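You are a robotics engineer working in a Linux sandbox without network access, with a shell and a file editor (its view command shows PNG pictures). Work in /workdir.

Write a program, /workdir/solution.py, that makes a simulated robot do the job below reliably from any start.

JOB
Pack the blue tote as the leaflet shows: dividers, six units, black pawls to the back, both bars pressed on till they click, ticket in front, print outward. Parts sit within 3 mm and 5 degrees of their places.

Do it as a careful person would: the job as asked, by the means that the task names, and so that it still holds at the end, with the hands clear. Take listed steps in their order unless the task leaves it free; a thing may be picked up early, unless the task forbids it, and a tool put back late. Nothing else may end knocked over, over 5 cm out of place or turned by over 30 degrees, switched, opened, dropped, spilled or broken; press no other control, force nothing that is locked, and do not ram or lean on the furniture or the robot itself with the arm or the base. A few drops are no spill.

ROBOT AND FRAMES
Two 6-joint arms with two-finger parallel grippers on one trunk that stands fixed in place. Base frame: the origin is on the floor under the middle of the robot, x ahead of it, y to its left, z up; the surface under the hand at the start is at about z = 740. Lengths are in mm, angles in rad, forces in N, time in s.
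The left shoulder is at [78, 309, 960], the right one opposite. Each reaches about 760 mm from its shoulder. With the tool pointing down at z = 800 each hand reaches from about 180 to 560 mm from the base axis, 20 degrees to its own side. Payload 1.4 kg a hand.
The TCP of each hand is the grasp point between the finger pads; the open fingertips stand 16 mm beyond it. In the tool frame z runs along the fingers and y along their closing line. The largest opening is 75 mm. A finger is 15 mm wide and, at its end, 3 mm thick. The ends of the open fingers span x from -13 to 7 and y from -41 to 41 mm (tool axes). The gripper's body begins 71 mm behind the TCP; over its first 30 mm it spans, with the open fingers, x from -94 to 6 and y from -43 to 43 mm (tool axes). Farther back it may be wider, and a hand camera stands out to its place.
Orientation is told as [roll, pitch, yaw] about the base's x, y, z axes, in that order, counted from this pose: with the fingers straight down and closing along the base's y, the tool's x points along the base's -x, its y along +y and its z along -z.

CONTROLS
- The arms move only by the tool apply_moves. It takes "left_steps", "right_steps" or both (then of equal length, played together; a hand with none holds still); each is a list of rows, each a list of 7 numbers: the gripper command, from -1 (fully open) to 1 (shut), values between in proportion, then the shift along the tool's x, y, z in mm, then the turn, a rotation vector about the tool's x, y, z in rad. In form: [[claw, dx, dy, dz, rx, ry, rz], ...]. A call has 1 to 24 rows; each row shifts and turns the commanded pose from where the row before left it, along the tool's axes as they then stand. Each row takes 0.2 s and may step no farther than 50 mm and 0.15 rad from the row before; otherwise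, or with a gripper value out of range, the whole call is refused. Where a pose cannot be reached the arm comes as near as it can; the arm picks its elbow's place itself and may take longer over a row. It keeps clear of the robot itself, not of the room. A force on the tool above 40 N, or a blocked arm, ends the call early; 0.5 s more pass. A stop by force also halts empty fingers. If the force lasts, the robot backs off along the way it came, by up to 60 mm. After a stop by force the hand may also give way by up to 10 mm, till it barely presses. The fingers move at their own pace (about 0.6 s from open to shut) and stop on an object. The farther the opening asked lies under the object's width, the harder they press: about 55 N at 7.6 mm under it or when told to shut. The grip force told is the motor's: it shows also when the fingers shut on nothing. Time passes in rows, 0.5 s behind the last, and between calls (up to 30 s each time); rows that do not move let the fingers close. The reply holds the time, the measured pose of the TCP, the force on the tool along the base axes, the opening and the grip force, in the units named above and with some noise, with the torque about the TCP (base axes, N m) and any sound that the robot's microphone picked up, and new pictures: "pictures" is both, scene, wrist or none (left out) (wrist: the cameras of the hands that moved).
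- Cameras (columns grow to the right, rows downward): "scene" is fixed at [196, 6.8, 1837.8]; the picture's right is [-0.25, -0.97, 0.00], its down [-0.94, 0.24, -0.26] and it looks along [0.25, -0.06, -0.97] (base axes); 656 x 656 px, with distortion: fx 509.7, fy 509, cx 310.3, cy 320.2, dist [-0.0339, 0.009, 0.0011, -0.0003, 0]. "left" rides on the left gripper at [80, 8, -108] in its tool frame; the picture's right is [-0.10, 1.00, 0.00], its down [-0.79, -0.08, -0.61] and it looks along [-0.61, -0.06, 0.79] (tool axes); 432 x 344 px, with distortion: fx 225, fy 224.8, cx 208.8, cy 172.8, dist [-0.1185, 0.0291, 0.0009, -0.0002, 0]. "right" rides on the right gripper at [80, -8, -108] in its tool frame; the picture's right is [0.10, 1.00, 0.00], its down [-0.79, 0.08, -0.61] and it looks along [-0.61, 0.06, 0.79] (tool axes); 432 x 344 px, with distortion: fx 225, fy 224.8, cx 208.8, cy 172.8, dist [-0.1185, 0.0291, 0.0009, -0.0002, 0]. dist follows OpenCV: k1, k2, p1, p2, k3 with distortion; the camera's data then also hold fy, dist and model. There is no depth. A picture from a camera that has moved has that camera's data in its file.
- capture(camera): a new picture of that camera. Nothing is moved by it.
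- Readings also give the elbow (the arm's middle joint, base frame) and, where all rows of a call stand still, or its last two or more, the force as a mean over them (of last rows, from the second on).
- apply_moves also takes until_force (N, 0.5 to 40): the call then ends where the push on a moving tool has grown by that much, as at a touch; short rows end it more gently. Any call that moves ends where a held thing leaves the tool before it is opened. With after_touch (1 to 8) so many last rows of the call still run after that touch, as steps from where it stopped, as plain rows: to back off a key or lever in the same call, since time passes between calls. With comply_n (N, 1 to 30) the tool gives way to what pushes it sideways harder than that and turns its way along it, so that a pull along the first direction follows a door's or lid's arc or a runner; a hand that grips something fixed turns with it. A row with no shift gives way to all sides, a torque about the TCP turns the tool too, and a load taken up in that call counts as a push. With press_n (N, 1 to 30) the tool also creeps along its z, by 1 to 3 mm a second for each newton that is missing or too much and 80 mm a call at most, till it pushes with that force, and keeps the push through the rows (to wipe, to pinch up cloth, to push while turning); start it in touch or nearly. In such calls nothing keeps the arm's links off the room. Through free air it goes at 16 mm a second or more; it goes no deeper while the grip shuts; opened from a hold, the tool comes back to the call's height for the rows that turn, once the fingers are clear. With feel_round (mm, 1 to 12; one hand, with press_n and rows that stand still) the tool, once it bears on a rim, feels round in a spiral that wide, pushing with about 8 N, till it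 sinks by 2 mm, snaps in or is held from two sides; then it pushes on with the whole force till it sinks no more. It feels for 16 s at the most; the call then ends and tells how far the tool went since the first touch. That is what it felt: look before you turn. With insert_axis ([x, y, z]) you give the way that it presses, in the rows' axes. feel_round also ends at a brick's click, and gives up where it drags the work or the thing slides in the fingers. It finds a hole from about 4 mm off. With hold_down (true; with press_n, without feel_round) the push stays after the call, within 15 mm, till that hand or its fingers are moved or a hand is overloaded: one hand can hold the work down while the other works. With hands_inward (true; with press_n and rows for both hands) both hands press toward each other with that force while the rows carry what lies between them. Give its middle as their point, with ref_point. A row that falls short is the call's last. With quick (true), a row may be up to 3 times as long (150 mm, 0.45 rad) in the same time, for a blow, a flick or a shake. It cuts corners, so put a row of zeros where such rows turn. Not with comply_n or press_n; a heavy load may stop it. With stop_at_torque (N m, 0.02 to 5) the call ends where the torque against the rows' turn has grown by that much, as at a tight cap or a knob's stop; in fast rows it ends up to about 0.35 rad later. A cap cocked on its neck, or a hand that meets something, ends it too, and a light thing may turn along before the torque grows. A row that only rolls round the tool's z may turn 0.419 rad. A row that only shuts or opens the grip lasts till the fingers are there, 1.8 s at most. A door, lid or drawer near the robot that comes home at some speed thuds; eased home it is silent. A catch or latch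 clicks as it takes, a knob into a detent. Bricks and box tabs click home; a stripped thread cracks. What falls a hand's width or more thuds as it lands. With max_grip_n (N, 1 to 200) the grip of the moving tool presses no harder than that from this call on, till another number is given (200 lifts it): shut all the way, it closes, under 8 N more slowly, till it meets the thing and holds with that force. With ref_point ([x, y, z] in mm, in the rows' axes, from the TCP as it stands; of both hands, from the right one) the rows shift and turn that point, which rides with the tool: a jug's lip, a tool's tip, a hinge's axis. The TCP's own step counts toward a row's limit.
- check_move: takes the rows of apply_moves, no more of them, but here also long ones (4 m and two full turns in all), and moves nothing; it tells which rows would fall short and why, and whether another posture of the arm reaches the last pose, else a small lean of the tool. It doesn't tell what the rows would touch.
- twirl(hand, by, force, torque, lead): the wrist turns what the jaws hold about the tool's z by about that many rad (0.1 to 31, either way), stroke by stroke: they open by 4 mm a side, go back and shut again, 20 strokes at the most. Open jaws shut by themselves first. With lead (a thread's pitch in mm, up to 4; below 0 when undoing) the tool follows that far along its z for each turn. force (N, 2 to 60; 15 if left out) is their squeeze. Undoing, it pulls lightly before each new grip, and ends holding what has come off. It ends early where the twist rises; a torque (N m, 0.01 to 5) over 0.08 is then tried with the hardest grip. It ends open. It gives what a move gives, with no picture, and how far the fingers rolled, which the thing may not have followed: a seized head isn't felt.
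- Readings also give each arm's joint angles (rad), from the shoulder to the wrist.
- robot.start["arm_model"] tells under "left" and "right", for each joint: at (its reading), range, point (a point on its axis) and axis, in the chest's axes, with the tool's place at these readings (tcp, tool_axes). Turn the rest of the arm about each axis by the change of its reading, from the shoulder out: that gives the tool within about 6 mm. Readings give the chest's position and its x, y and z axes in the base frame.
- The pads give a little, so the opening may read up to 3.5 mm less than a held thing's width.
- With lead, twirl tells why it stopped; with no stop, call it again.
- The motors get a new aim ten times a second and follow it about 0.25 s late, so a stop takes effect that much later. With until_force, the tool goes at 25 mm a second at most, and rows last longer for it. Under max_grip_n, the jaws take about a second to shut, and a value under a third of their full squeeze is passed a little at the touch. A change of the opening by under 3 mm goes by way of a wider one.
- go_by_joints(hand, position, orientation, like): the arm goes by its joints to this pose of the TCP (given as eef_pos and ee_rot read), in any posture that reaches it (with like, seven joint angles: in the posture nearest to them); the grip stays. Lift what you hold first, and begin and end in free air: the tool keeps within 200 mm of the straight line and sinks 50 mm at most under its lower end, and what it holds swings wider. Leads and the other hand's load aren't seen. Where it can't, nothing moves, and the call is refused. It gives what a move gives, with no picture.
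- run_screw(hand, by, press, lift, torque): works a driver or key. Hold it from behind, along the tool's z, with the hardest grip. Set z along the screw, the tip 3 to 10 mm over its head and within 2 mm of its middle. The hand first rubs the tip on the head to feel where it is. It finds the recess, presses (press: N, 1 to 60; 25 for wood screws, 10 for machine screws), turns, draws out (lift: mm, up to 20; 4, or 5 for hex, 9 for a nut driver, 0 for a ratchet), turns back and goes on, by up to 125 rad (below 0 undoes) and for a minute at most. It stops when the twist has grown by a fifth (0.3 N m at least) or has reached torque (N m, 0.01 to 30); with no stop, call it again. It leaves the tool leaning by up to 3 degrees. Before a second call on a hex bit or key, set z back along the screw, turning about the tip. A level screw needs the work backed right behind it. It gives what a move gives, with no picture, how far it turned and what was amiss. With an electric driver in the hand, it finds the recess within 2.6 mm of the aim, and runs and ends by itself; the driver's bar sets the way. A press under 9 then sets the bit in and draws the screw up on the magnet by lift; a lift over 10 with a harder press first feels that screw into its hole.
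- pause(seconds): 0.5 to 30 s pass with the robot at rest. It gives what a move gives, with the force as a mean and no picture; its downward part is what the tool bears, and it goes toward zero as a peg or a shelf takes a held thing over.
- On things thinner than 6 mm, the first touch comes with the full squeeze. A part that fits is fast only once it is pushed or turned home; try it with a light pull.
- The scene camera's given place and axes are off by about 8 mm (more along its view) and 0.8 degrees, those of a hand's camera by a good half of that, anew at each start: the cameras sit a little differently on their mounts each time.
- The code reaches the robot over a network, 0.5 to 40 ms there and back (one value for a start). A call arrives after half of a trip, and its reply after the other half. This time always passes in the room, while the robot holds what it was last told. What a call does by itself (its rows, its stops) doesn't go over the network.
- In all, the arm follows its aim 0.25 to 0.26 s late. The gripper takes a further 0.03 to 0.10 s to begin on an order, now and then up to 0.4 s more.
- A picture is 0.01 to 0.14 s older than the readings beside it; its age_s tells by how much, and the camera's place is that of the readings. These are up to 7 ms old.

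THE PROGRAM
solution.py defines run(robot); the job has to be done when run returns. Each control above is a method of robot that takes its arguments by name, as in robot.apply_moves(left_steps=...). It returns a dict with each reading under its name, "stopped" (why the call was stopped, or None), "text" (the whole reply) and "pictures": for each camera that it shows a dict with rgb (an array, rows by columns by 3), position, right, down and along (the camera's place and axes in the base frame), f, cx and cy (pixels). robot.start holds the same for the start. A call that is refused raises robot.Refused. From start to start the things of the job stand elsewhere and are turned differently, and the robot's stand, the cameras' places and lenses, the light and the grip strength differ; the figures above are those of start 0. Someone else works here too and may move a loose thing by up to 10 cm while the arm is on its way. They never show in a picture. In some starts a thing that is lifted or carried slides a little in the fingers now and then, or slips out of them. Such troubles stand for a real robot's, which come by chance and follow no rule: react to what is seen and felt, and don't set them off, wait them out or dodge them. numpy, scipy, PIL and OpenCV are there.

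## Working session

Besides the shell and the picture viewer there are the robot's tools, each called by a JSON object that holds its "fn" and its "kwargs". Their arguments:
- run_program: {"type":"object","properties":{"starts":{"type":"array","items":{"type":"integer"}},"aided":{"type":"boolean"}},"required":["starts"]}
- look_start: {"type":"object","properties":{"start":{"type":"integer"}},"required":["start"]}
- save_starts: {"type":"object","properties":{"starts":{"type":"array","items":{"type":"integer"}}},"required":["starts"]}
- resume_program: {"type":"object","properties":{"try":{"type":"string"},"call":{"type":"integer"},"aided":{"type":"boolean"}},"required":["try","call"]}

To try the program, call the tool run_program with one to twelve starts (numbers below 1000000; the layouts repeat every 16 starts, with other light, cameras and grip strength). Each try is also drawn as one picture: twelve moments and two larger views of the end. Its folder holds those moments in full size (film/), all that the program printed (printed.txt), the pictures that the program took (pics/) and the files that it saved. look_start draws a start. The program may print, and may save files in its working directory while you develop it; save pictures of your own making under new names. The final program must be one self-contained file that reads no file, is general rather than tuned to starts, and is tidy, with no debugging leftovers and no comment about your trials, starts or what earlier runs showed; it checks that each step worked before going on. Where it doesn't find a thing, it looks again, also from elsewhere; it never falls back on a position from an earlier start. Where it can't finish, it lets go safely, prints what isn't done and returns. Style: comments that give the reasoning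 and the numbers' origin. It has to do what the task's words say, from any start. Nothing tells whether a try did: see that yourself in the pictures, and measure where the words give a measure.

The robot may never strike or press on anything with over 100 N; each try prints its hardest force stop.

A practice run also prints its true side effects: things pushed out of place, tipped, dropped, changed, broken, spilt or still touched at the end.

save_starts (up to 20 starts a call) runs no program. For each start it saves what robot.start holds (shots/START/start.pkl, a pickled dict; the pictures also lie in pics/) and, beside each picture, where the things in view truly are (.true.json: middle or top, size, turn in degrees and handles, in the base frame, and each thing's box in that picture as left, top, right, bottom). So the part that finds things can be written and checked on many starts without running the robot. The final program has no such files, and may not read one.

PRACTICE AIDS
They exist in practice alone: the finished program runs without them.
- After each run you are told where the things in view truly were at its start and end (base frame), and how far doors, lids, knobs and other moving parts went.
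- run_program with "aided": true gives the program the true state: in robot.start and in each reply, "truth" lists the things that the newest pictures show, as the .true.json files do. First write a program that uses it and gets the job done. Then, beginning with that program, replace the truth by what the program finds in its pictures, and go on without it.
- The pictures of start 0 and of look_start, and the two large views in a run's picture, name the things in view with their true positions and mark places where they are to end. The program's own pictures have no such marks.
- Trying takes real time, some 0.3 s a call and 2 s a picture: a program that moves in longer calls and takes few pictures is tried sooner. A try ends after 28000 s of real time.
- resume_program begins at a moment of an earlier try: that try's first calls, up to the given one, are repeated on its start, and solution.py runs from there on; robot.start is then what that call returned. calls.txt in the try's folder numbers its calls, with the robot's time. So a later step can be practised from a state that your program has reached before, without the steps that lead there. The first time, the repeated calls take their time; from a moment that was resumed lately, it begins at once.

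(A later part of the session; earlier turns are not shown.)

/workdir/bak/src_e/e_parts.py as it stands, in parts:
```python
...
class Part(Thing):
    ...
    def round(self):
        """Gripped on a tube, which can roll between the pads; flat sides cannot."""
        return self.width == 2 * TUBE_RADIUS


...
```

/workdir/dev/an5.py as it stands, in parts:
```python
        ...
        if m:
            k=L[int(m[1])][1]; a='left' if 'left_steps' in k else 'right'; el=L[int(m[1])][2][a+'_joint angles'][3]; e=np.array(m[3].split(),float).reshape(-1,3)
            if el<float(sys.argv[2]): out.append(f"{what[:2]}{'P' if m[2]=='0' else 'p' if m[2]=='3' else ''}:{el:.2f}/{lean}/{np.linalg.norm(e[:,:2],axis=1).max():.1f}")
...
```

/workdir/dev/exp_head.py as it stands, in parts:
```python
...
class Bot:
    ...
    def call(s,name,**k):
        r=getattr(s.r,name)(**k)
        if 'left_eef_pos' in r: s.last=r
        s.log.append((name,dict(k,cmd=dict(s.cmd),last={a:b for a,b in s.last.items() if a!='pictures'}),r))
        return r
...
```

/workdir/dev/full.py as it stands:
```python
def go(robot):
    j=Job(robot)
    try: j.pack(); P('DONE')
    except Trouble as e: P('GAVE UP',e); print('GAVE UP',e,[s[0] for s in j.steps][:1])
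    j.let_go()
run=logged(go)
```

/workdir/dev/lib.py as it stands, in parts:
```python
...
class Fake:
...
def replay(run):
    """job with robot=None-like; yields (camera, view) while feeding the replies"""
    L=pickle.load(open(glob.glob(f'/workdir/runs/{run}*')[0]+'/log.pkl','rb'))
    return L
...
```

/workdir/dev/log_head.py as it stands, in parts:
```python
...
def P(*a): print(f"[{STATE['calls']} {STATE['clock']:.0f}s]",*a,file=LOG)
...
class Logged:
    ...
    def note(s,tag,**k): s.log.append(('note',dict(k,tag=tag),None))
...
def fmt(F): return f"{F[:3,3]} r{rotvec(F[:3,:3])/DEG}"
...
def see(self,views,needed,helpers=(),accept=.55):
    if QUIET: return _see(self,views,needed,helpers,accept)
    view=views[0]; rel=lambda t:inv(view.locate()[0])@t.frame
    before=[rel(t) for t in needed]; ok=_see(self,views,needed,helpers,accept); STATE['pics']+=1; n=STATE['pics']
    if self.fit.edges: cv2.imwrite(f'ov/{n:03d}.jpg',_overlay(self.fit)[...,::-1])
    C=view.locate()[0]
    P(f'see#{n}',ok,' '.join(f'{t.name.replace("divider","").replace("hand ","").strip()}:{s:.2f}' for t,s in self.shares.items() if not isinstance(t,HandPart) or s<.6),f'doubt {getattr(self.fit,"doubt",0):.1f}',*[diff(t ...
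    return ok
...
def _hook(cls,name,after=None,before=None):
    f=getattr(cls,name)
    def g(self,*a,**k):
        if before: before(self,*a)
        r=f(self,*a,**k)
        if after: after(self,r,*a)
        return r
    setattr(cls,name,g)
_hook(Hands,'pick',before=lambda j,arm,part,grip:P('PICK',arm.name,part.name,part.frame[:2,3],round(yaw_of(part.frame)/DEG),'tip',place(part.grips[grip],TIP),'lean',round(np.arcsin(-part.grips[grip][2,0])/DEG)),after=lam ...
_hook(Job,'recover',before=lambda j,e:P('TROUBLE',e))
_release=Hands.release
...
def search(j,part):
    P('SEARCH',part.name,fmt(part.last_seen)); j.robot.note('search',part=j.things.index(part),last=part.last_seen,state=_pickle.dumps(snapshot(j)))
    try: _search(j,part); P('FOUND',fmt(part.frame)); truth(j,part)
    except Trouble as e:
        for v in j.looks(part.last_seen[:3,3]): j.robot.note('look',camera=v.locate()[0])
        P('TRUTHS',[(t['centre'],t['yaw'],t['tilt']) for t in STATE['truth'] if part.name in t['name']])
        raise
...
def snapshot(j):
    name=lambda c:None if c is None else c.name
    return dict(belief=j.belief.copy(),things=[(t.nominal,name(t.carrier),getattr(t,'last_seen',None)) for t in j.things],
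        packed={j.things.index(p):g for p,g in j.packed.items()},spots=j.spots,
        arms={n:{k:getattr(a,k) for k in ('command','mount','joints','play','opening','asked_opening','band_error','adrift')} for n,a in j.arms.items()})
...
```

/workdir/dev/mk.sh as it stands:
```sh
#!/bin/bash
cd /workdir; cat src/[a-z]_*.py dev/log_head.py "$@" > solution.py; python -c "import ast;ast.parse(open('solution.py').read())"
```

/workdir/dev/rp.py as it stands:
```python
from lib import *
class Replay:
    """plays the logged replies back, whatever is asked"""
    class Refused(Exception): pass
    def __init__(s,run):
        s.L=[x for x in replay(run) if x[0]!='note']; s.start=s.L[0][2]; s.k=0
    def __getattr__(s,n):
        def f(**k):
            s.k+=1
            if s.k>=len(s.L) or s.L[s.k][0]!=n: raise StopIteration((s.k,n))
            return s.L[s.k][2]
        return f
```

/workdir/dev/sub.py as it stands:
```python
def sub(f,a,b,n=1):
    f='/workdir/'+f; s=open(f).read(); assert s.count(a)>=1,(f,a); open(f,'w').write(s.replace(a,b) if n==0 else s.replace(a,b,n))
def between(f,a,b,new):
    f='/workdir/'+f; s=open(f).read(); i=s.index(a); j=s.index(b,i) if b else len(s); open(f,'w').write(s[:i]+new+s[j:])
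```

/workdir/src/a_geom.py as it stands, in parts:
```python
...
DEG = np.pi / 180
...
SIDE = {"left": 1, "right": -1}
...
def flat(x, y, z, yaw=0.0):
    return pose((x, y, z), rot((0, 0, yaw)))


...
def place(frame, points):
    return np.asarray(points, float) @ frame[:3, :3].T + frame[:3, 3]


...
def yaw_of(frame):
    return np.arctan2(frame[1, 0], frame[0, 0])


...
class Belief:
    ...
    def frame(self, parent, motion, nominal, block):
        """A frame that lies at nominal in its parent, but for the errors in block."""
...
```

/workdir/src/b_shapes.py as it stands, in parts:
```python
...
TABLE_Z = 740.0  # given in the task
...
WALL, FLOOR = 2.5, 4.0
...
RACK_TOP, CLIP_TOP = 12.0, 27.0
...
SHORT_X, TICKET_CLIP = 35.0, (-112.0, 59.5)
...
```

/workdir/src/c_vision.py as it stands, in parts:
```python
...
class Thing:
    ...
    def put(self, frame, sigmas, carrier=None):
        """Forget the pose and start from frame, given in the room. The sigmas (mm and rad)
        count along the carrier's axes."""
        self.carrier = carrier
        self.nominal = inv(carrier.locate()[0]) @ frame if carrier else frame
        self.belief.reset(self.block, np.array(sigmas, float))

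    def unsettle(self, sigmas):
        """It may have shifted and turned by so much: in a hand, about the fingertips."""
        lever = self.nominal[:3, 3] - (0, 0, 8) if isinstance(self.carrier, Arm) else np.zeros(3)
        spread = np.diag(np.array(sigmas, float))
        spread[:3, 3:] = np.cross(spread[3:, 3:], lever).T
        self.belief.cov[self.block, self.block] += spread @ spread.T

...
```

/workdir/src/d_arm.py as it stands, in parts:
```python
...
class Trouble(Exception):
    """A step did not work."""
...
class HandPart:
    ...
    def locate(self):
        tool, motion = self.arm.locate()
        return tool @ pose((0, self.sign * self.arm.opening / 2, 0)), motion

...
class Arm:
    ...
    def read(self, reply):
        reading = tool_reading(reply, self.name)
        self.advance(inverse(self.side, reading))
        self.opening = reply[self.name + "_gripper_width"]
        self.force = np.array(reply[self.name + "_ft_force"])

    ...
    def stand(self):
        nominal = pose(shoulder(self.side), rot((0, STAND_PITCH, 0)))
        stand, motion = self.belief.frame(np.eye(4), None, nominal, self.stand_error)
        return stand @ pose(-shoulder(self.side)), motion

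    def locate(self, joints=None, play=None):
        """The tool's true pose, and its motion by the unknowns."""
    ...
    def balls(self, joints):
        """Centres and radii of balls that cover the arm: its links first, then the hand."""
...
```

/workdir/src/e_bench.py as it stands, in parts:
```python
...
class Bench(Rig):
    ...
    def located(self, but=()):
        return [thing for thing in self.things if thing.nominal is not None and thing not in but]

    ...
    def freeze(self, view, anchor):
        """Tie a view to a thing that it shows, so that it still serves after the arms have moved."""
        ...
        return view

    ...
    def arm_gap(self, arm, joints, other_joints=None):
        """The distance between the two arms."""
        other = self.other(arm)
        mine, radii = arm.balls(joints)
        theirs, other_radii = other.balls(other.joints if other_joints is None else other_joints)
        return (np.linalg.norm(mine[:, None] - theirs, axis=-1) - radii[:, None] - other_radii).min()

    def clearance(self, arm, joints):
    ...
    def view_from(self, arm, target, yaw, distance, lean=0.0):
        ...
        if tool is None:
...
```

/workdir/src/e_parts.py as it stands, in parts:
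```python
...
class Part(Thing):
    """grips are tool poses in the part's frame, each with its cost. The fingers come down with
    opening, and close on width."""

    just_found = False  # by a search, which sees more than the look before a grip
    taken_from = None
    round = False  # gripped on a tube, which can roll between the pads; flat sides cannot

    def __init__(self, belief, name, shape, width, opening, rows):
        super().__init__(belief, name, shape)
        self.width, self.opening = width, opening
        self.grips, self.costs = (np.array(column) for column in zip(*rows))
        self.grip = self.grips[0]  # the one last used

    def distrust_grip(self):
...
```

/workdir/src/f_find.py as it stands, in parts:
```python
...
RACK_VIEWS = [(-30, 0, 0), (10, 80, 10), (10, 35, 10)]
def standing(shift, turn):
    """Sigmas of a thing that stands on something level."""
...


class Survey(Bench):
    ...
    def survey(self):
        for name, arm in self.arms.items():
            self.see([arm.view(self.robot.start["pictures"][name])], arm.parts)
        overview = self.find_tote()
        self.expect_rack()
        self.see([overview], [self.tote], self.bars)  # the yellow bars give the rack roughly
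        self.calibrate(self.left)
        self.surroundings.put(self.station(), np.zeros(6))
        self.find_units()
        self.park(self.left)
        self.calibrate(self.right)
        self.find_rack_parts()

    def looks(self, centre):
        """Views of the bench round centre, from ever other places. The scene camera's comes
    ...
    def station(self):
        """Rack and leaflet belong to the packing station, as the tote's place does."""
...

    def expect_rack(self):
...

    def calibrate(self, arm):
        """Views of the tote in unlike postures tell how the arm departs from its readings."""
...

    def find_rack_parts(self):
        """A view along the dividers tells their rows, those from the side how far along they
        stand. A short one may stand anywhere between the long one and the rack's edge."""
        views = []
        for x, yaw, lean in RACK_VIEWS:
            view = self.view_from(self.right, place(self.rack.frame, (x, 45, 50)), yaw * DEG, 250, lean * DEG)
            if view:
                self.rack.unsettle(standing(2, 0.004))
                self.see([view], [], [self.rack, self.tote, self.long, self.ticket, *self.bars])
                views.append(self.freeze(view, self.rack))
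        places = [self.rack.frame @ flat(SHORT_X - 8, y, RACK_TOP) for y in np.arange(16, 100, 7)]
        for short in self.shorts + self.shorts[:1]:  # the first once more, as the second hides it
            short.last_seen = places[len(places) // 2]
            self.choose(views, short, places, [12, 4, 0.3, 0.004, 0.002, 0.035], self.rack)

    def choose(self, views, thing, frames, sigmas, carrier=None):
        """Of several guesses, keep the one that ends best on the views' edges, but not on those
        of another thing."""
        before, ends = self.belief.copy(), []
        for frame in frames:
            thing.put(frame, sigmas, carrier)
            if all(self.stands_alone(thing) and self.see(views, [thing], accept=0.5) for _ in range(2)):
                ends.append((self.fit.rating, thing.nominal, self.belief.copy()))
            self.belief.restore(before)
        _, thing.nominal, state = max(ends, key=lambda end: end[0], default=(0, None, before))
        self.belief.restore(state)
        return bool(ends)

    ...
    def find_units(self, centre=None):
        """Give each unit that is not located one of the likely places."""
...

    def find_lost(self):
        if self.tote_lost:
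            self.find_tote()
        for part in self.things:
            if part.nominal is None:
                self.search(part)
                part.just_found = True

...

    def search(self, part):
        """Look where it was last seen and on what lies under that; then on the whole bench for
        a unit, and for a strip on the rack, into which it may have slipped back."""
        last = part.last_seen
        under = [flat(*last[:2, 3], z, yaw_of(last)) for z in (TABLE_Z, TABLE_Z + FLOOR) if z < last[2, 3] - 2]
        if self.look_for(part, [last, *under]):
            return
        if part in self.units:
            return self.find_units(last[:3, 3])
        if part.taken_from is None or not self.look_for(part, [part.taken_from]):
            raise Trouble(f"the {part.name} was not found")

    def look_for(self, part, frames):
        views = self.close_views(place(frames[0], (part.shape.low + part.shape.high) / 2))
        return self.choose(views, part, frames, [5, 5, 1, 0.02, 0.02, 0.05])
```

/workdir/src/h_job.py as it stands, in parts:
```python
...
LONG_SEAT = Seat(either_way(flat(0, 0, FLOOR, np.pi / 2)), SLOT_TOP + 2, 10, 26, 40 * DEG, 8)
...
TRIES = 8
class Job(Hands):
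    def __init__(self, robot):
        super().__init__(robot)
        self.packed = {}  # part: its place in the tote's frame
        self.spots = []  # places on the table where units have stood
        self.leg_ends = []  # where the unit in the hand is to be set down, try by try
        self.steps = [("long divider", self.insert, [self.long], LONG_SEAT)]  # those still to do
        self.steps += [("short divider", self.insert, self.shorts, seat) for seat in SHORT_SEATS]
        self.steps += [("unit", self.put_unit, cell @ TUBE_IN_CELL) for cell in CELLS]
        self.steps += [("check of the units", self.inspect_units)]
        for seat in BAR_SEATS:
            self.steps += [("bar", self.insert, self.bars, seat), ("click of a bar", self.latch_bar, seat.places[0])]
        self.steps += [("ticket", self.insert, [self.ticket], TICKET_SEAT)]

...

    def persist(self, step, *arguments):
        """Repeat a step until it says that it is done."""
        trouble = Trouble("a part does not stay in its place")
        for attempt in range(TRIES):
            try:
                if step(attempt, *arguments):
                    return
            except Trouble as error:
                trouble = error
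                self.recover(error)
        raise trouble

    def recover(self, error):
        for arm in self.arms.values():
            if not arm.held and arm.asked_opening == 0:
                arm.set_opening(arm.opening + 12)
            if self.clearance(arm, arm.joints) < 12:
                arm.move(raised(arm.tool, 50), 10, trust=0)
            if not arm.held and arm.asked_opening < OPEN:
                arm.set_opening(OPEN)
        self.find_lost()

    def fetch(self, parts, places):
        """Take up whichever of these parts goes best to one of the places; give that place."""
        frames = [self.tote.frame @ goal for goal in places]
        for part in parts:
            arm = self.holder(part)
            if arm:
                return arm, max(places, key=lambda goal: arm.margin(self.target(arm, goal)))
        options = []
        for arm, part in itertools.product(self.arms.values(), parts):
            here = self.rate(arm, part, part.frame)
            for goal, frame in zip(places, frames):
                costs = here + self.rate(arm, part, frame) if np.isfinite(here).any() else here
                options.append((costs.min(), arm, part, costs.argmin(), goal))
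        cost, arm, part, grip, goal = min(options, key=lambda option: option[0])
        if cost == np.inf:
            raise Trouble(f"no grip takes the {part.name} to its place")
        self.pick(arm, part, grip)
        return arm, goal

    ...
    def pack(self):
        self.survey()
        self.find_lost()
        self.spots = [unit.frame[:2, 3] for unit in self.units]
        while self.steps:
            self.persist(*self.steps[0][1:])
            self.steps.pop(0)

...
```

```bash
cd /workdir && grep -n "^\[22[6-9] \|^\[23[0-1] " runs/032_start57/log.txt | cut -c1-330; grep "^\[47[2-7] " runs/032_start63/log.txt | cut -c1-330; echo; sed -n 20,40p runs/032_start60/log.txt | cut -c1-170;  grep -A12 "PICK right short" runs/032_start60/log.txt | cut -c1-170
```

```text
214:[226 417s]   move right by [ 0.  0. 78.] err [ 1.1 -0.4  0.7] r[ 0.1 -0.  -0.1] F [-0.4 -0.3  0.1] 
215:[226 417s]   width 24.6
216:[226 417s] INJECT tote 55.752863448731915 2.1382924164799113
217:[229 420s] see#104 False tote:0.15 doubt 2.7 [ 0.  0. -0.] r[-0.  0.  0.]
218:[229 420s] see#105 False tote:0.17 doubt 9.2 [ 0.  0. -0.] r[-0.  0.  0.]
219:[229 420s] see#106 False tote:0.15 doubt 2.7 [ 0.  0. -0.] r[-0.  0.  0.]
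220:[229 420s] TROUBLE the tote is not where it was
221:[230 427s]   robot: left hand out of reach, approached as far as the arm can: row 22 (row 22: the arm would meet the other arm; short by 5.0 mm and 0.0 rad)
222:[230 427s] GAVE UP the left arm did not get there: None
[472 878s]   move right by [  0.9  -0.3 -13.5] err [-0.   0.3  6.2] r[ 0.2 -0.2  0.1] F [-3.3 -4.5  0.5] 
[472 878s]   lowered True -5 [0.1 0.6 1.6 0.1 0.3 0.9] F [-3.3 -4.5  0.5]
[474 878s] see#209 True tote:0.77 doubt 0.5 [-0.1 -0.1  0.1] r[-0.  0.  0.]
[474 878s] see#210 True tote:0.81 doubt 2.1 [-0.4  0.2 -0.7] r[ 0.1  0.  -0. ]
[474 878s] see#211 True bar:0.86 doubt 1.6 [-0.  -0.1  0.3] r[-0. -0. -0.]
[474 878s] see#212 True bar:0.76 doubt 5.0 [ 0.2 -0.  -0.2] r[-0. -0.  0.]
[474 878s]   load True [ 0.6 89.2 65.4] r[ 0.  -0.2  0.1] inhand [-1.1 -0.1  1.1 -0.   0.2 -0.1]
[476 881s]   robot: right hand out of reach, approached as far as the arm can: row 2 (row 2: the arm would meet the other arm; short by 12.0 mm and 0.0 rad)
[476 881s] TROUBLE the right arm did not get there: None
[477 882s] INSERTED True
[477 882s] TRUTH bar [503.0, 154.0, 806.0] -90.0 0 [795.0, 817.0] tote ([502.0, 65.0], -90.0) | est [ 0. 89. 64.] r[ 0. -0. -0.]

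[25 65s] see#20 True  doubt 0.3 [ 0. -0. -0.] r[-0. -0. -0.]
[28 70s] see#21 True tote:0.76 doubt 1.5 [ 0.8 -2.2 -0.1] r[-0.1 -0.2 -0.3]
[28 70s] see#22 True  doubt 0.2 [0. 0. 0.] r[ 0. -0. -0.]
[32 79s] see#23 True tote:0.73 doubt 1.4 [ 0.1  0.3 -0. ] r[ 0.1 -0.  -0. ]
[32 79s] see#24 True  doubt 0.2 [ 0. -0.  0.] r[-0. -0. -0.]
[35 84s] see#25 True tote:0.73 doubt 1.5 [ 0.6 -0.2  0.3] r[ 0.  -0.1 -0.1]
[35 84s] see#26 True  doubt 0.2 [ 0. -0.  0.] r[-0. -0. -0.]
[38 89s] see#27 True rack:0.09 tote:0.77 long:0.43 ticket:0.32 bar:0.28 bar:0.21 doubt 1.5
[42 97s] see#28 False rack:0.38 tote:0.55 long:0.24 ticket:0.19 bar:0.00 bar:0.31 doubt 17.8
[45 103s] see#29 True rack:0.82 tote:0.79 long:0.76 ticket:0.85 bar:1.00 bar:0.89 doubt 19.0
[45 103s] choose short divider True [ 461.6 -203.5  751.7] r[ 0.1  0.  -3.9]
[45 103s] choose short divider True [ 469.7 -231.4  751.9] r[-0.  -0.  -0.7]
[45 103s] choose short divider True [ 461.7 -203.5  751.7] r[ 0.1  0.  -3.9]
[45 103s] PICK right long divider [ 438.2 -250.1] 0 tip [ 0.   0.  29.1] lean 10
[49 131s] see#30 True long:0.60 tote:0.78 rack:0.75 doubt 3.2 [0.2 0.3 0.6] r[ 0.1 -0.1 -0. ]
[51 134s]   move right by [  1.4  -0.5 -42. ] err [ 0.3 -0.2  0.8] r[ 0.1  0.  -0.2] F [ 0.3 -0.3 -0.7] 
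[52 134s] see#31 True long:0.86 tote:0.72 rack:0.58 doubt 1.1 [0.5 0.1 0.2] r[ 0.  -0.1 -0. ]
[53 137s]   move right by [  2.4   0.5 -30. ] err [-0.5 -0.3 -0.2] r[-0.   0.2 -0.1] F [-1.1 -0.1 -0.4] 
[53 137s]   aim True in 0: 0.5 -> [ 0.5  0.3 -0.   0.  -0.1  0.1]
[54 138s]   land 0 err [ 0.2 -0.3  0.6] F [-0.5  0.7 -0.2] 
[56 142s]   move right by [ 0.  0. 78.] err [-0.1  0.  -0.7] r[-0.  -0.1  0. ] F [ 1.6  0.5 -0.9] 
[84 183s] PICK right short divider [ 470.  -231.6] -1 tip [-20.    0.   30.2] lean 20
[88 190s] see#48 False short:0.27 tote:0.79 rack:0.85 doubt 2.9 [0. 0. 0.] r[ 0.  0. -0.]
[88 190s] see#49 False short:0.26 doubt 4.0 [0. 0. 0.] r[ 0.  0. -0.]
[88 190s] TROUBLE the short divider is not where it was
[88 190s] SEARCH short divider [ 470.  -231.6  752. ] r[ 0.  -0.  -0.7]
[91 195s] see#50 True tote:0.85 rack:0.98 doubt 1.1
[94 202s] see#51 True tote:0.74 rack:0.73 doubt 0.8
[98 211s] see#52 True tote:0.83 rack:0.80 doubt 1.0
[98 211s] choose short divider False 
[105 229s] see#53 True tote:0.76 doubt 1.0
[108 232s] see#54 True tote:0.78 doubt 1.0
[111 237s] see#55 True tote:0.72 doubt 0.8
[115 245s] see#56 True tote:0.75 doubt 1.1
```

```bash
cd /workdir && sed -n 1,8p runs/032_start60/log.txt | cut -c1-170; grep -h "rack:.*long:" runs/032*/log.txt runs/029*/log.txt | awk 'NR%3==1' | cut -c1-110; grep -h "see#[34] " runs/032*/log.txt runs/029*/log.txt | grep bar | cut -c1-110; cd dev; cat ovs.py
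```

```text
[0 0s] see#1 True  doubt 14.0 [ 2.7 -1.8  0.9] r[-0.1  0.2 -0.2]
[0 0s] see#2 True  doubt 13.9 [-0.1 -0.6 -1.4] r[-0.8 -0.   0.3]
[4 12s] see#3 True tote:0.56 doubt 15.8 [ -9.9 -13.3  12.8] r[ 0.2 -0.3  0.3]
[4 12s] see#4 True tote:0.55 bar:0.23 bar:0.30 doubt 0.5 [-0.8 -1.1  1.3] r[-0.  -0.1 -0. ]
[8 23s] see#5 True tote:0.77 doubt 20.7 [  0.2 -11.1  -3.3] r[0.4 0.  2.7]
[8 23s] see#6 True  doubt 0.3 [ 0.1  0.  -0. ] r[-0. -0. -0.]
[11 29s] see#7 True tote:0.76 doubt 1.6 [-0.8  1.1 -1.2] r[0.7 0.2 0.3]
[11 29s] see#8 True  doubt 0.2 [ 0. -0.  0.] r[-0. -0. -0.]
[37 86s] see#27 True rack:0.86 tote:0.78 long:0.77 ticket:0.45 bar:0.83 bar:0.87 doubt 3.6
[36 86s] see#27 True rack:0.91 tote:0.81 long:0.90 ticket:0.58 bar:0.90 bar:0.90 doubt 5.5
[41 90s] see#30 True rack:0.96 tote:0.80 long:0.82 ticket:0.66 bar:0.83 bar:0.87 doubt 7.3
[35 81s] see#27 True rack:0.90 tote:0.89 long:0.78 ticket:0.73 bar:0.81 bar:0.85 doubt 6.1
[37 84s] see#27 True rack:0.91 tote:0.78 long:0.81 ticket:0.46 bar:0.84 bar:0.86 doubt 3.6
[38 89s] see#27 True rack:0.09 tote:0.77 long:0.43 ticket:0.32 bar:0.28 bar:0.21 doubt 1.5
[44 105s] see#30 True rack:0.96 tote:0.83 long:0.85 ticket:0.60 bar:0.83 bar:0.89 doubt 5.7
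[35 81s] see#27 True rack:0.93 tote:0.80 long:0.78 ticket:0.57 bar:0.86 bar:0.87 doubt 6.4
[36 86s] see#27 True rack:0.96 tote:0.78 long:0.87 ticket:0.57 bar:0.83 bar:0.85 doubt 6.0
[35 82s] see#27 True rack:0.84 tote:0.83 long:0.80 ticket:0.45 bar:0.55 bar:0.47 doubt 4.4
[35 83s] see#27 True rack:0.97 tote:0.80 long:0.82 ticket:0.60 bar:0.82 bar:0.87 doubt 5.6
[35 83s] see#27 True rack:0.91 tote:0.83 long:0.83 ticket:0.64 bar:0.82 bar:0.86 doubt 5.5
[36 85s] see#27 True rack:0.85 tote:0.85 long:0.85 ticket:0.59 bar:0.82 bar:0.85 doubt 5.6
[35 87s] see#27 True rack:0.97 tote:0.89 long:0.72 ticket:0.58 bar:0.82 bar:0.86 doubt 5.8
[35 80s] see#27 True rack:0.95 tote:0.88 long:0.89 ticket:0.67 bar:0.81 bar:0.84 doubt 5.9
[37 84s] see#27 True rack:0.85 tote:0.76 long:0.78 ticket:0.48 bar:0.83 bar:0.88 doubt 3.7
[37 87s] see#27 True rack:0.85 tote:0.77 long:0.84 ticket:0.48 bar:0.82 bar:0.85 doubt 3.5
[36 86s] see#27 True rack:0.78 tote:0.74 long:0.85 ticket:0.36 bar:0.82 bar:0.86 doubt 3.6
[35 82s] see#27 True rack:0.91 tote:0.82 long:0.77 ticket:0.61 bar:0.79 bar:0.85 doubt 5.8
[35 85s] see#27 True rack:0.95 tote:0.83 long:0.84 ticket:0.59 bar:0.81 bar:0.86 doubt 5.7
[35 83s] see#27 True rack:0.96 tote:0.79 long:0.83 ticket:0.58 bar:0.83 bar:0.86 doubt 5.4
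[42 98s] see#30 True rack:0.87 tote:0.78 long:0.87 ticket:0.74 bar:0.84 bar:0.86 doubt 18.2
[48 122s] see#30 True rack:0.98 tote:0.82 long:0.77 ticket:0.52 bar:0.84 bar:0.86 doubt 3.6
[39 96s] see#28 True rack:0.85 tote:0.79 long:0.83 ticket:0.56 bar:0.84 bar:0.86 doubt 5.4
[3 8s] see#4 True tote:0.80 bar:0.98 bar:0.98 doubt 12.4 [-0.3 -0.3  0.8] r[-0.1  0.  -0. ]
[3 10s] see#4 True tote:0.82 bar:0.86 bar:0.95 doubt 9.5 [ 0.2 -0.1 -0.7] r[-0.  0. -0.]
[3 8s] see#4 True tote:0.83 bar:0.96 doubt 5.4 [ 0.  -0.1  0. ] r[-0. -0. -0.]
[3 10s] see#4 True tote:0.78 bar:0.84 bar:0.84 doubt 8.5 [ 0.2 -0.1 -0.4] r[-0.  -0.1 -0. ]
[3 8s] see#4 True tote:0.88 bar:1.00 bar:0.87 doubt 6.9 [0.1 0.1 0. ] r[ 0.1 -0.1  0. ]
[4 12s] see#4 True tote:0.55 bar:0.23 bar:0.30 doubt 0.5 [-0.8 -1.1  1.3] r[-0.  -0.1 -0. ]
[5 13s] see#4 True tote:0.87 bar:1.00 bar:0.90 doubt 10.6 [ 0.7  0.1 -0.7] r[ 0.3 -0.   0.2]
[3 8s] see#4 True tote:0.81 bar:0.84 bar:0.90 doubt 8.3 [ 0.1 -0.  -0.1] r[-0. -0.  0.]
[3 10s] see#4 True tote:0.78 bar:0.92 bar:0.95 doubt 8.6 [ 0.1  0.1 -0.3] r[0.1 0.  0. ]
[3 8s] see#4 True tote:0.82 bar:0.93 bar:0.74 doubt 8.2 [ 0.  -0.1 -0. ] r[-0.   0.1 -0. ]
[3 8s] see#4 True tote:0.81 bar:0.84 bar:0.86 doubt 8.2 [ 0.2 -0.  -0.4] r[-0. -0.  0.]
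[3 9s] see#4 True tote:0.84 bar:0.92 bar:0.83 doubt 9.1 [-0.  -0.1 -0.3] r[-0.   0.1 -0. ]
[3 10s] see#4 True tote:0.80 bar:0.81 bar:0.82 doubt 9.5 [-0.4  0.3  0.9] r[0.1 0.  0. ]
[3 11s] see#4 True tote:0.80 bar:0.84 bar:0.85 doubt 9.7 [ 0.2 -0.1 -0.5] r[-0.1 -0.  -0. ]
[3 8s] see#4 True tote:0.79 bar:0.88 bar:0.95 doubt 8.1 [ 0.1 -0.1 -0.1] r[-0.1 -0.  -0. ]
[3 8s] see#4 True tote:0.79 bar:0.84 bar:0.88 doubt 8.4 [ 0.3 -0.2 -0.7] r[-0.1 -0.1 -0. ]
[3 10s] see#4 True tote:0.79 bar:0.99 bar:0.79 doubt 10.3 [-0.1 -0.   0.2] r[-0.  0.  0.]
[4 13s] see#4 True tote:0.88 bar:0.97 bar:0.87 doubt 12.2 [ 0.1  0.2 -0.3] r[ 0.1 -0.   0. ]
[3 8s] see#4 True tote:0.88 bar:0.81 bar:0.92 doubt 13.7 [ 0.3  0.6 -0.9] r[ 0.1 -0.   0. ]
[3 10s] see#4 True tote:0.84 bar:0.81 bar:0.81 doubt 9.5 [-0.2  0.1  0.2] r[ 0.1  0.1 -0. ]
[3 8s] see#4 True tote:0.86 bar:0.84 bar:0.86 doubt 11.0 [ 0.2  0.1 -0.4] r[ 0. -0.  0.]
[3 6s] see#4 True tote:0.75 bar:0.27 doubt 0.4 [-0. -0.  0.] r[-0.1  0.  -0. ]
[4 13s] see#4 True tote:0.83 bar:1.00 bar:0.86 doubt 7.5 [-0.2  0.1  0.1] r[-0.   0.1 -0. ]
[3 8s] see#4 True tote:0.86 bar:0.80 bar:0.93 doubt 11.7 [ 0.3  0.4 -0.6] r[ 0.1 -0.   0. ]
import sys,cv2,numpy as np,glob
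# ovs.py RUN R SCALE n n n : overlays cropped round their dots
run,r,sc=sys.argv[1],int(sys.argv[2]),float(sys.argv[3]); out=[]
for n in sys.argv[4:]:
    im=cv2.imread(f'/workdir/runs/{run}/ov/{int(n):03d}.jpg')
    m=((im[...,1]>200)&(im[...,0]<80)&(im[...,2]<80))|((im[...,2]>200)&(im[...,0]<70)&(im[...,1]<70))
    ys,xs=np.nonzero(m); cx,cy=(int((xs.min()+xs.max())/2),int((ys.min()+ys.max())/2)) if len(xs) else (432,344)
    c=cv2.resize(np.pad(im,((r,r),(r,r),(0,0)))[cy:cy+2*r,cx:cx+2*r],None,fx=sc,fy=sc,interpolation=cv2.INTER_CUBIC)
    cv2.putText(c,n,(5,20),0,.7,(0,255,255),2); out.append(c)
k=max(1,int(1500//(2*r*sc)))
while len(out)%k and len(out)>k: out.append(0*out[0])
cv2.imwrite('/workdir/v/a.png',np.concatenate([np.concatenate(out[i:i+k],1) for i in range(0,len(out),k)]))
```

```bash
cd /workdir/dev && python ovs.py 032_start60 330 0.75 3 27 29 && grep -l "see#4 True tote:0.75 bar:0.27" ../runs/*/log.txt
```

```text
../runs/029_start49/log.txt
```

View /workdir/v/a.png

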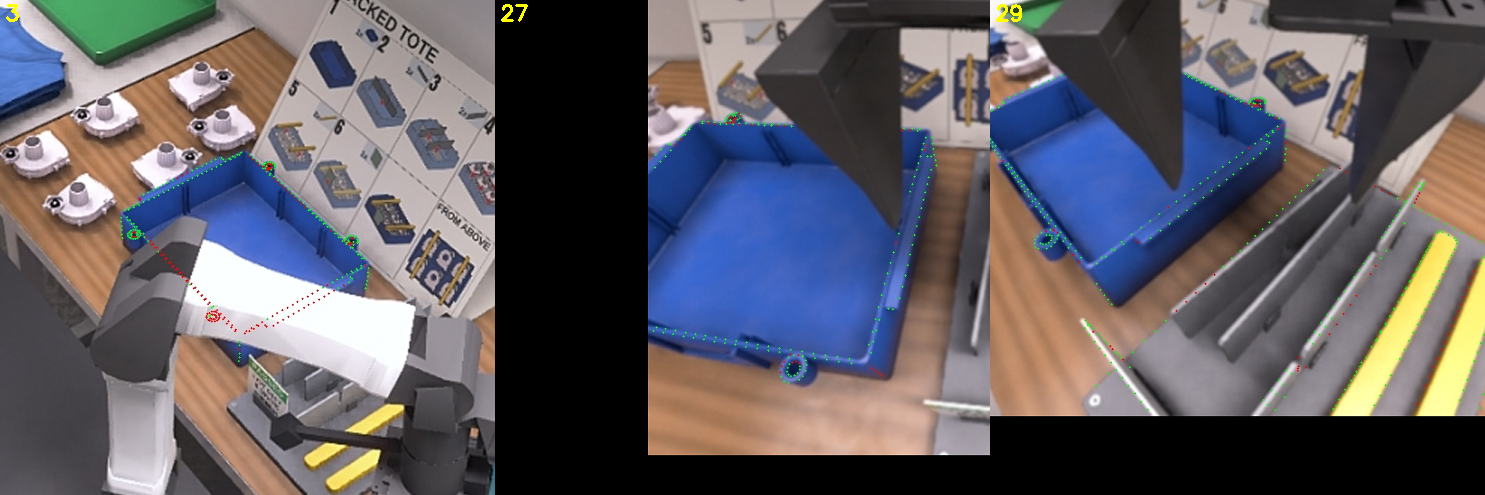

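```bash
cd /workdir/dev && grep -l "would meet" ../runs/*/log.txt; cat > t.py <<'E'
from lib import *
import re
for f in sorted(glob.glob('/workdir/runs/0[23]*/log.txt')):
    if 'would meet' not in open(f).read(): continue
    L=[x for x in replay(f.split('/')[-2]) if x[0]!='note']; j=Job(Fake(L[0][2]))
    for k,(n,a,r) in enumerate(L):
        if 'would meet' in r.get('text',''):
            print(f.split('/')[-2],k,n,[l for l in r['text'].split('\n') if 'would meet' in l][0][-110:])
            q={s:np.delete(r[s+'_joint angles'],2) for s in SIDE}; print(q, r['left_eef_pos'],r['right_eef_pos'])
            A,ra=j.left.balls(q['left']); B,rb=j.right.balls(q['right'])
            D=np.linalg.norm(A[:,None]-B,axis=-1)-ra[:,None]-rb
            for i in np.argsort(D.ravel())[:3]:
                a_,b_=np.unravel_index(i,D.shape); print('   ',a_,b_,round(D[a_,b_]),A[a_].round(),B[b_].round())
E
python t.py
```

```text
../runs/017_start21/log.txt
../runs/017_start23/log.txt
../runs/017_start31/log.txt
../runs/032_start57/log.txt
../runs/032_start63/log.txt
032_start57 230 apply_moves proached as far as the arm can: row 22 (row 22: the arm would meet the other arm; short by 5.0 mm and 0.0 rad)
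{'left': array([0.72, 0.58, 1.13, 1.19, 1.73, 0.66]), 'right': array([0.42, 0.81, 1.06, 0.73, 1.67, 0.17])} [390.0, 9.1, 961.6] [564.8, -82.8, 899.5]
    15 13 30 [ 429.   10. 1061.] [ 516.  -94. 1070.]
    15 16 32 [ 429.   10. 1061.] [530. -91. 983.]
    15 14 39 [ 429.   10. 1061.] [ 537.  -89. 1035.]
032_start63 476 apply_moves pproached as far as the arm can: row 2 (row 2: the arm would meet the other arm; short by 12.0 mm and 0.0 rad)
{'left': array([-0.14,  0.27,  1.52,  1.23,  1.12, -1.26]), 'right': array([0.99, 1.06, 0.89, 0.5 , 2.24, 0.75])} [419.2, 314.5, 977.6] [466.2, 168.7, 857.1]
    17 15 40 [ 420.  313. 1022.] [443. 161. 962.]
    18 15 50 [419. 315. 982.] [443. 161. 962.]
    15 15 51 [ 428.  295. 1083.] [443. 161. 962.]
```

```bash
cd /workdir && for s in 54 62 63 80; do grep -B3 -A12 "TROUBLE the unit is not where" runs/032_start$s/log.txt | grep "PICK\|SEARCH\|FOUND\|unit:" | cut -c1-130 | head -6; echo; done; grep -B12 -A8 "SEARCH" runs/032_start73/log.txt | cut -c1-130 | grep -v "move " | head -20
```

```text
[218 390s] see#98 True unit:0.83 doubt 5.0 [ 0.  -3.7 -0.5] r[-0.   0.1 -1.4]
[221 393s] see#99 False unit:0.03 doubt 2.0 [0. 0. 0.] r[0. 0. 0.]
[222 394s] SEARCH unit [677.3 302.7 739.9] r[  0.    0.  -14.5]
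[233 414s] see#103 True unit:0.83 doubt 2.7 [1.3 1.9 0.1] r[-0.  -0.   6.9]
[233 414s] FOUND [762.5 322.3 740. ] r[-0.  -0.  -8.1]
[233 414s] PICK left unit [511.4 297.2] -177 tip [-0.  -3.2 36.7] lean 35

[429 733s] see#151 True unit:0.70 doubt 5.1 [-1.2 -1.1  0. ] r[-0.1  0.   2.1]
[432 737s] see#152 False unit:0.19 tote:0.91 doubt 2.0 [ 0. -0. -0.] r[-0.  0. -0.]
[433 738s] SEARCH unit [701.4 139.9 740. ] r[  -0.   -0. -176.]
[445 762s] see#156 True unit:0.68 doubt 2.6 [ 0.3 -0.4  0. ] r[-0.   0.  -2.3]
[445 762s] FOUND [623.7 119.5 740. ] r[  0.    0.  177.7]
[445 762s] PICK left unit [623.7 119.5] 178 tip [-2.3  0.9 36.2] lean 30

[368 658s] PICK left unit [621.9 286.6] -179 tip [-2.5  0.  36.2] lean 30
[372 667s] see#154 False unit:0.18 tote:0.85 doubt 4.8 [-0.  0.  0.] r[ 0. -0.  0.]
[372 667s] SEARCH unit [621.9 286.6 740. ] r[   0.     0.  -179.3]
[384 691s] see#158 True unit:0.75 doubt 2.5 [1.  1.1 0.1] r[ 0.  -0.   0.6]
[384 691s] FOUND [634.8 341.6 740. ] r[  0.    0.  165.6]
[384 691s] PICK left unit [634.8 341.6] 166 tip [-1.3 -3.6 43.7] lean 40

[202 356s] see#91 True unit:0.84 tote:0.79 doubt 3.3 [-1.7  2.8  0.2] r[ 0.1  0.  -0.2]
[205 359s] see#92 False unit:0.02 tote:0.84 doubt 1.3 [-0.  0.  0.] r[-0. -0. -0.]
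[206 360s] SEARCH unit [435.8 124.3 740.1] r[  -0.    -0.  -169.3]
[220 396s] see#96 True unit:0.58 doubt 3.4 [ 0.3 -1.6 -0.1] r[-0.   0.   4.7]
[220 396s] FOUND [524.  100.9 740. ] r[  -0.    -0.  -175.3]
[220 396s] PICK left unit [692.9 240.3] 0 tip [ 4.6 -1.7 44.5] lean 50

[480 830s] see#159 True unit:0.91 tote:0.89 doubt 2.1 [0.8 0.3 0.3] r[-0.1 -0.1 -0.2]
[480 830s] SITS True [ 0.6  0.5 -0. ] r[ 0.   0.  -0.2]
[480 830s] TRUTH unit [500.0, -34.0, 771.0] 180.0 0 [744.0, 798.0] tote ([552.0, -34.0], -90.0) | est [-48.1   0.5   4. ] r[ 0.   
[485 846s] see#160 True unit:0.85 doubt 6.5 [2.6 2.  1.1] r[ 0.  -0.1 -0.8]
[488 849s] see#161 True unit:0.79 doubt 1.3 [-0.1  0.5  0.8] r[-0.  -0.1 -0.1]
[497 869s] SEARCH unit [718.3 233.8 740.4] r[ 0.  0. -1.]
[501 878s] see#162 True tote:0.74 doubt 1.7
[504 884s] see#163 True tote:0.85 doubt 0.8
[507 890s] see#164 True tote:0.70 doubt 1.8
[507 890s] choose unit True [725.3 231.3 740.8] r[-0.2  0.6 -2.6]
[507 890s] FOUND [725.3 231.3 740.8] r[-0.2  0.6 -2.6]
[507 890s] TRUTH unit [722.0, 230.0, 767.0] 177.0 0 [740.0, 794.0] tote ([552.0, -34.0], -90.0) | est [174.8 264.   -0.3] r[-0.4  
[507 890s] PICK left unit [725.3 231.3] -3 tip [ 4.9  0.  38. ] lean 50
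[511 896s] see#165 True unit:0.77 doubt 4.1 [-1.5  1.1 -0.4] r[ 0.1 -0.1 -0.2]
```

```bash
cd /workdir/dev && cat > ed.py <<'E'
from sub import *
f='src/f_find.py'
sub(f,'''        self.see([overview], [self.tote], self.bars)  # the yellow bars give the rack roughly
        self.calibrate(self.left)
        self.surroundings.put(self.station(), np.zeros(6))
''','''        rack_seen = self.see([overview], self.bars, [self.tote])  # the yellow bars give it roughly
        self.calibrate(self.left)
        self.surroundings.put(self.station(), np.zeros(6))
        if not rack_seen:
            self.expect_rack()
''')
sub(f,'''        self.find_rack_parts()
''','''        self.find_shorts()
''')
between(f,'    def find_rack_parts','    def choose','''    def rack_views(self):
        """A view along the dividers tells their rows, those from the side how far along they
        stand. One that misses the rack is taken again when the others have shown more."""
        views, riders = {}, [thing for thing in self.located() if thing.carrier is self.rack]
        for x, yaw, lean in RACK_VIEWS * 2:
            view = yaw not in views and self.view_from(
                self.right, place(self.rack.frame, (x, 45, 50)), yaw * DEG, 250, lean * DEG)
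            if view:
                self.rack.unsettle(standing(2, 0.004))
                if self.see([view], [self.rack], [self.tote, *riders]):
                    views[yaw] = self.freeze(view, self.rack)
                else:
                    self.rack.unsettle(standing(12, 0.02))
        if not views:
            raise Trouble("the rack was not found")
        return list(views.values())

    def find_shorts(self):
        """A short divider may stand anywhere between the long one's row and the rack's edge. If one
        is missed, the other may have been mistaken too."""
        shorts = [short for short in self.shorts if short.nominal is None or short.carrier is self.rack]
        for short in shorts:
            short.nominal = None
        views = self.rack_views()
        places = [self.rack.frame @ flat(SHORT_X - 8, y, RACK_TOP) for y in np.arange(16, 100, 7)]
        for short in shorts + shorts[:-1]:  # the first once more, as the second hides it
            self.choose(views, short, places, [12, 4, 0.3, 0.004, 0.002, 0.035], self.rack)

''')
between(f,'    def search(self','    def look_for','''    def search(self, part):
        """Look where it was last seen and on what lies under that; then on the whole bench for
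        a unit, and for a strip on the rack, into which it may have slipped back."""
        last = part.last_seen
        if last is not None:
            under = [flat(*last[:2, 3], z, yaw_of(last)) for z in (TABLE_Z, TABLE_Z + FLOOR) if z < last[2, 3] - 2]
            if self.look_for(part, [last, *under]):
                return
        if part in self.units:
            self.find_units(last[:3, 3])
        elif part in self.shorts:
            self.find_shorts()
        elif part.taken_from is not None:
            self.look_for(part, [part.taken_from])
        if part.nominal is None:
            raise Trouble(f"the {part.name} was not found")

''')
f='src/e_parts.py'
sub(f,'''    taken_from = None
''','''    last_seen = taken_from = None
''')
f='src/h_job.py'
between(f,'    def persist(self','        for arm in self.arms.values():\n            if not arm.held and arm.asked','''    def persist(self, step, *arguments):
        """Repeat a step until it says that it is done."""
        trouble = None
        for attempt in range(TRIES):
            try:
                if trouble:
                    self.recover()
                trouble = None
                if step(attempt, *arguments):
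                    return
            except Trouble as error:
                trouble = error
        raise trouble or Trouble("a part does not stay in its place")

    def recover(self):
        """Get the hands free, and find whatever has been lost."""
''')
f='src/e_bench.py'
sub(f,'''        """The distance between the two arms."""''','''        """The distance between the two arms, less 12 mm: their commands lead them by so much,
        and the robot's own guard goes by the commands."""''')
sub(f,'''- radii[:, None] - other_radii).min()
''','''- radii[:, None] - other_radii).min() - 12
''')
f='dev/log_head.py'
sub(f,'''_hook(Job,'recover',before=lambda j,e:P('TROUBLE',e))''','''def _tinit(s,*a): Exception.__init__(s,*a); P('TROUBLE',*a)
Trouble.__init__=_tinit''')
sub(f,'''P('SEARCH',part.name,fmt(part.last_seen)); j.robot.note('search',part=j.things.index(part),last=part.last_seen,state=_pickle.dumps(snapshot(j)))''','''P('SEARCH',part.name,part.last_seen is not None and fmt(part.last_seen))''')
sub(f,'''        for v in j.looks(part.last_seen[:3,3]): j.robot.note('look',camera=v.locate()[0])
''','')
E
python ed.py; grep -n "tote_lost" ../src/*.py
```

```text
../src/f_find.py:26:        self.tote_lost = False
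../src/f_find.py:163:        if self.tote_lost:
../src/g_hands.py:166:        self.tote_lost = missed and not self.tote_lost
../src/g_hands.py:167:        if self.tote_lost:
```

```bash
cd /workdir/dev && cat > ed.py <<'E'
from sub import *
f='src/f_find.py'
sub(f,'''        self.tote_lost = False

    def survey(self):
        for name, arm in self.arms.items():
            self.see([arm.view(self.robot.start["pictures"][name])], arm.parts)
        overview''','''        self.surveyed = self.tote_lost = False
        for name, arm in self.arms.items():  # the fingers show how each camera sits on its hand
            self.see([arm.view(robot.start["pictures"][name])], arm.parts)

    def survey(self):
        overview''')
sub(f,'''        self.find_shorts()

    def looks''','''        self.find_shorts()
        self.surveyed = True

    def looks''')
sub(f,'''    def find_lost(self):
''','''    def find_lost(self):
        """Find whatever is not located: at first, everything."""
        if not self.surveyed:
            self.survey()
''')
f='src/h_job.py'
sub(f,'''        self.steps = [("long divider", self.insert, [self.long], LONG_SEAT)]  # those still to do
''','''        self.steps = [("search for the parts", self.take_stock)]  # those still to do
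        self.steps += [("long divider", self.insert, [self.long], LONG_SEAT)]
''')
sub(f,'''        self.survey()
        self.find_lost()
        self.spots = [unit.frame[:2, 3] for unit in self.units]
''','')
sub(f,'''    def fetch(self''','''    def take_stock(self, attempt):
        self.find_lost()
        self.spots = [unit.frame[:2, 3] for unit in self.units]
        return True

    def fetch(self''')
E
python ed.py; cd ..; dev/mk.sh dev/full.py; cd dev; cat > t.py <<'E'
from rp import *
import sys
r=Replay(sys.argv[1]); j=Job(r)
try: j.pack()
except StopIteration as e: print('replay ends',e)
print([s.nominal is not None and s.frame[:2,3] for s in j.shorts], j.rack.frame[:2,3])
E
timeout 300 python t.py 032_start60; grep "Trouble(" ../src/*.py | wc -l
```

```text
replay ends (47, 'go_by_joints')
[False, False] [ 437.72 -254.61]
17
```

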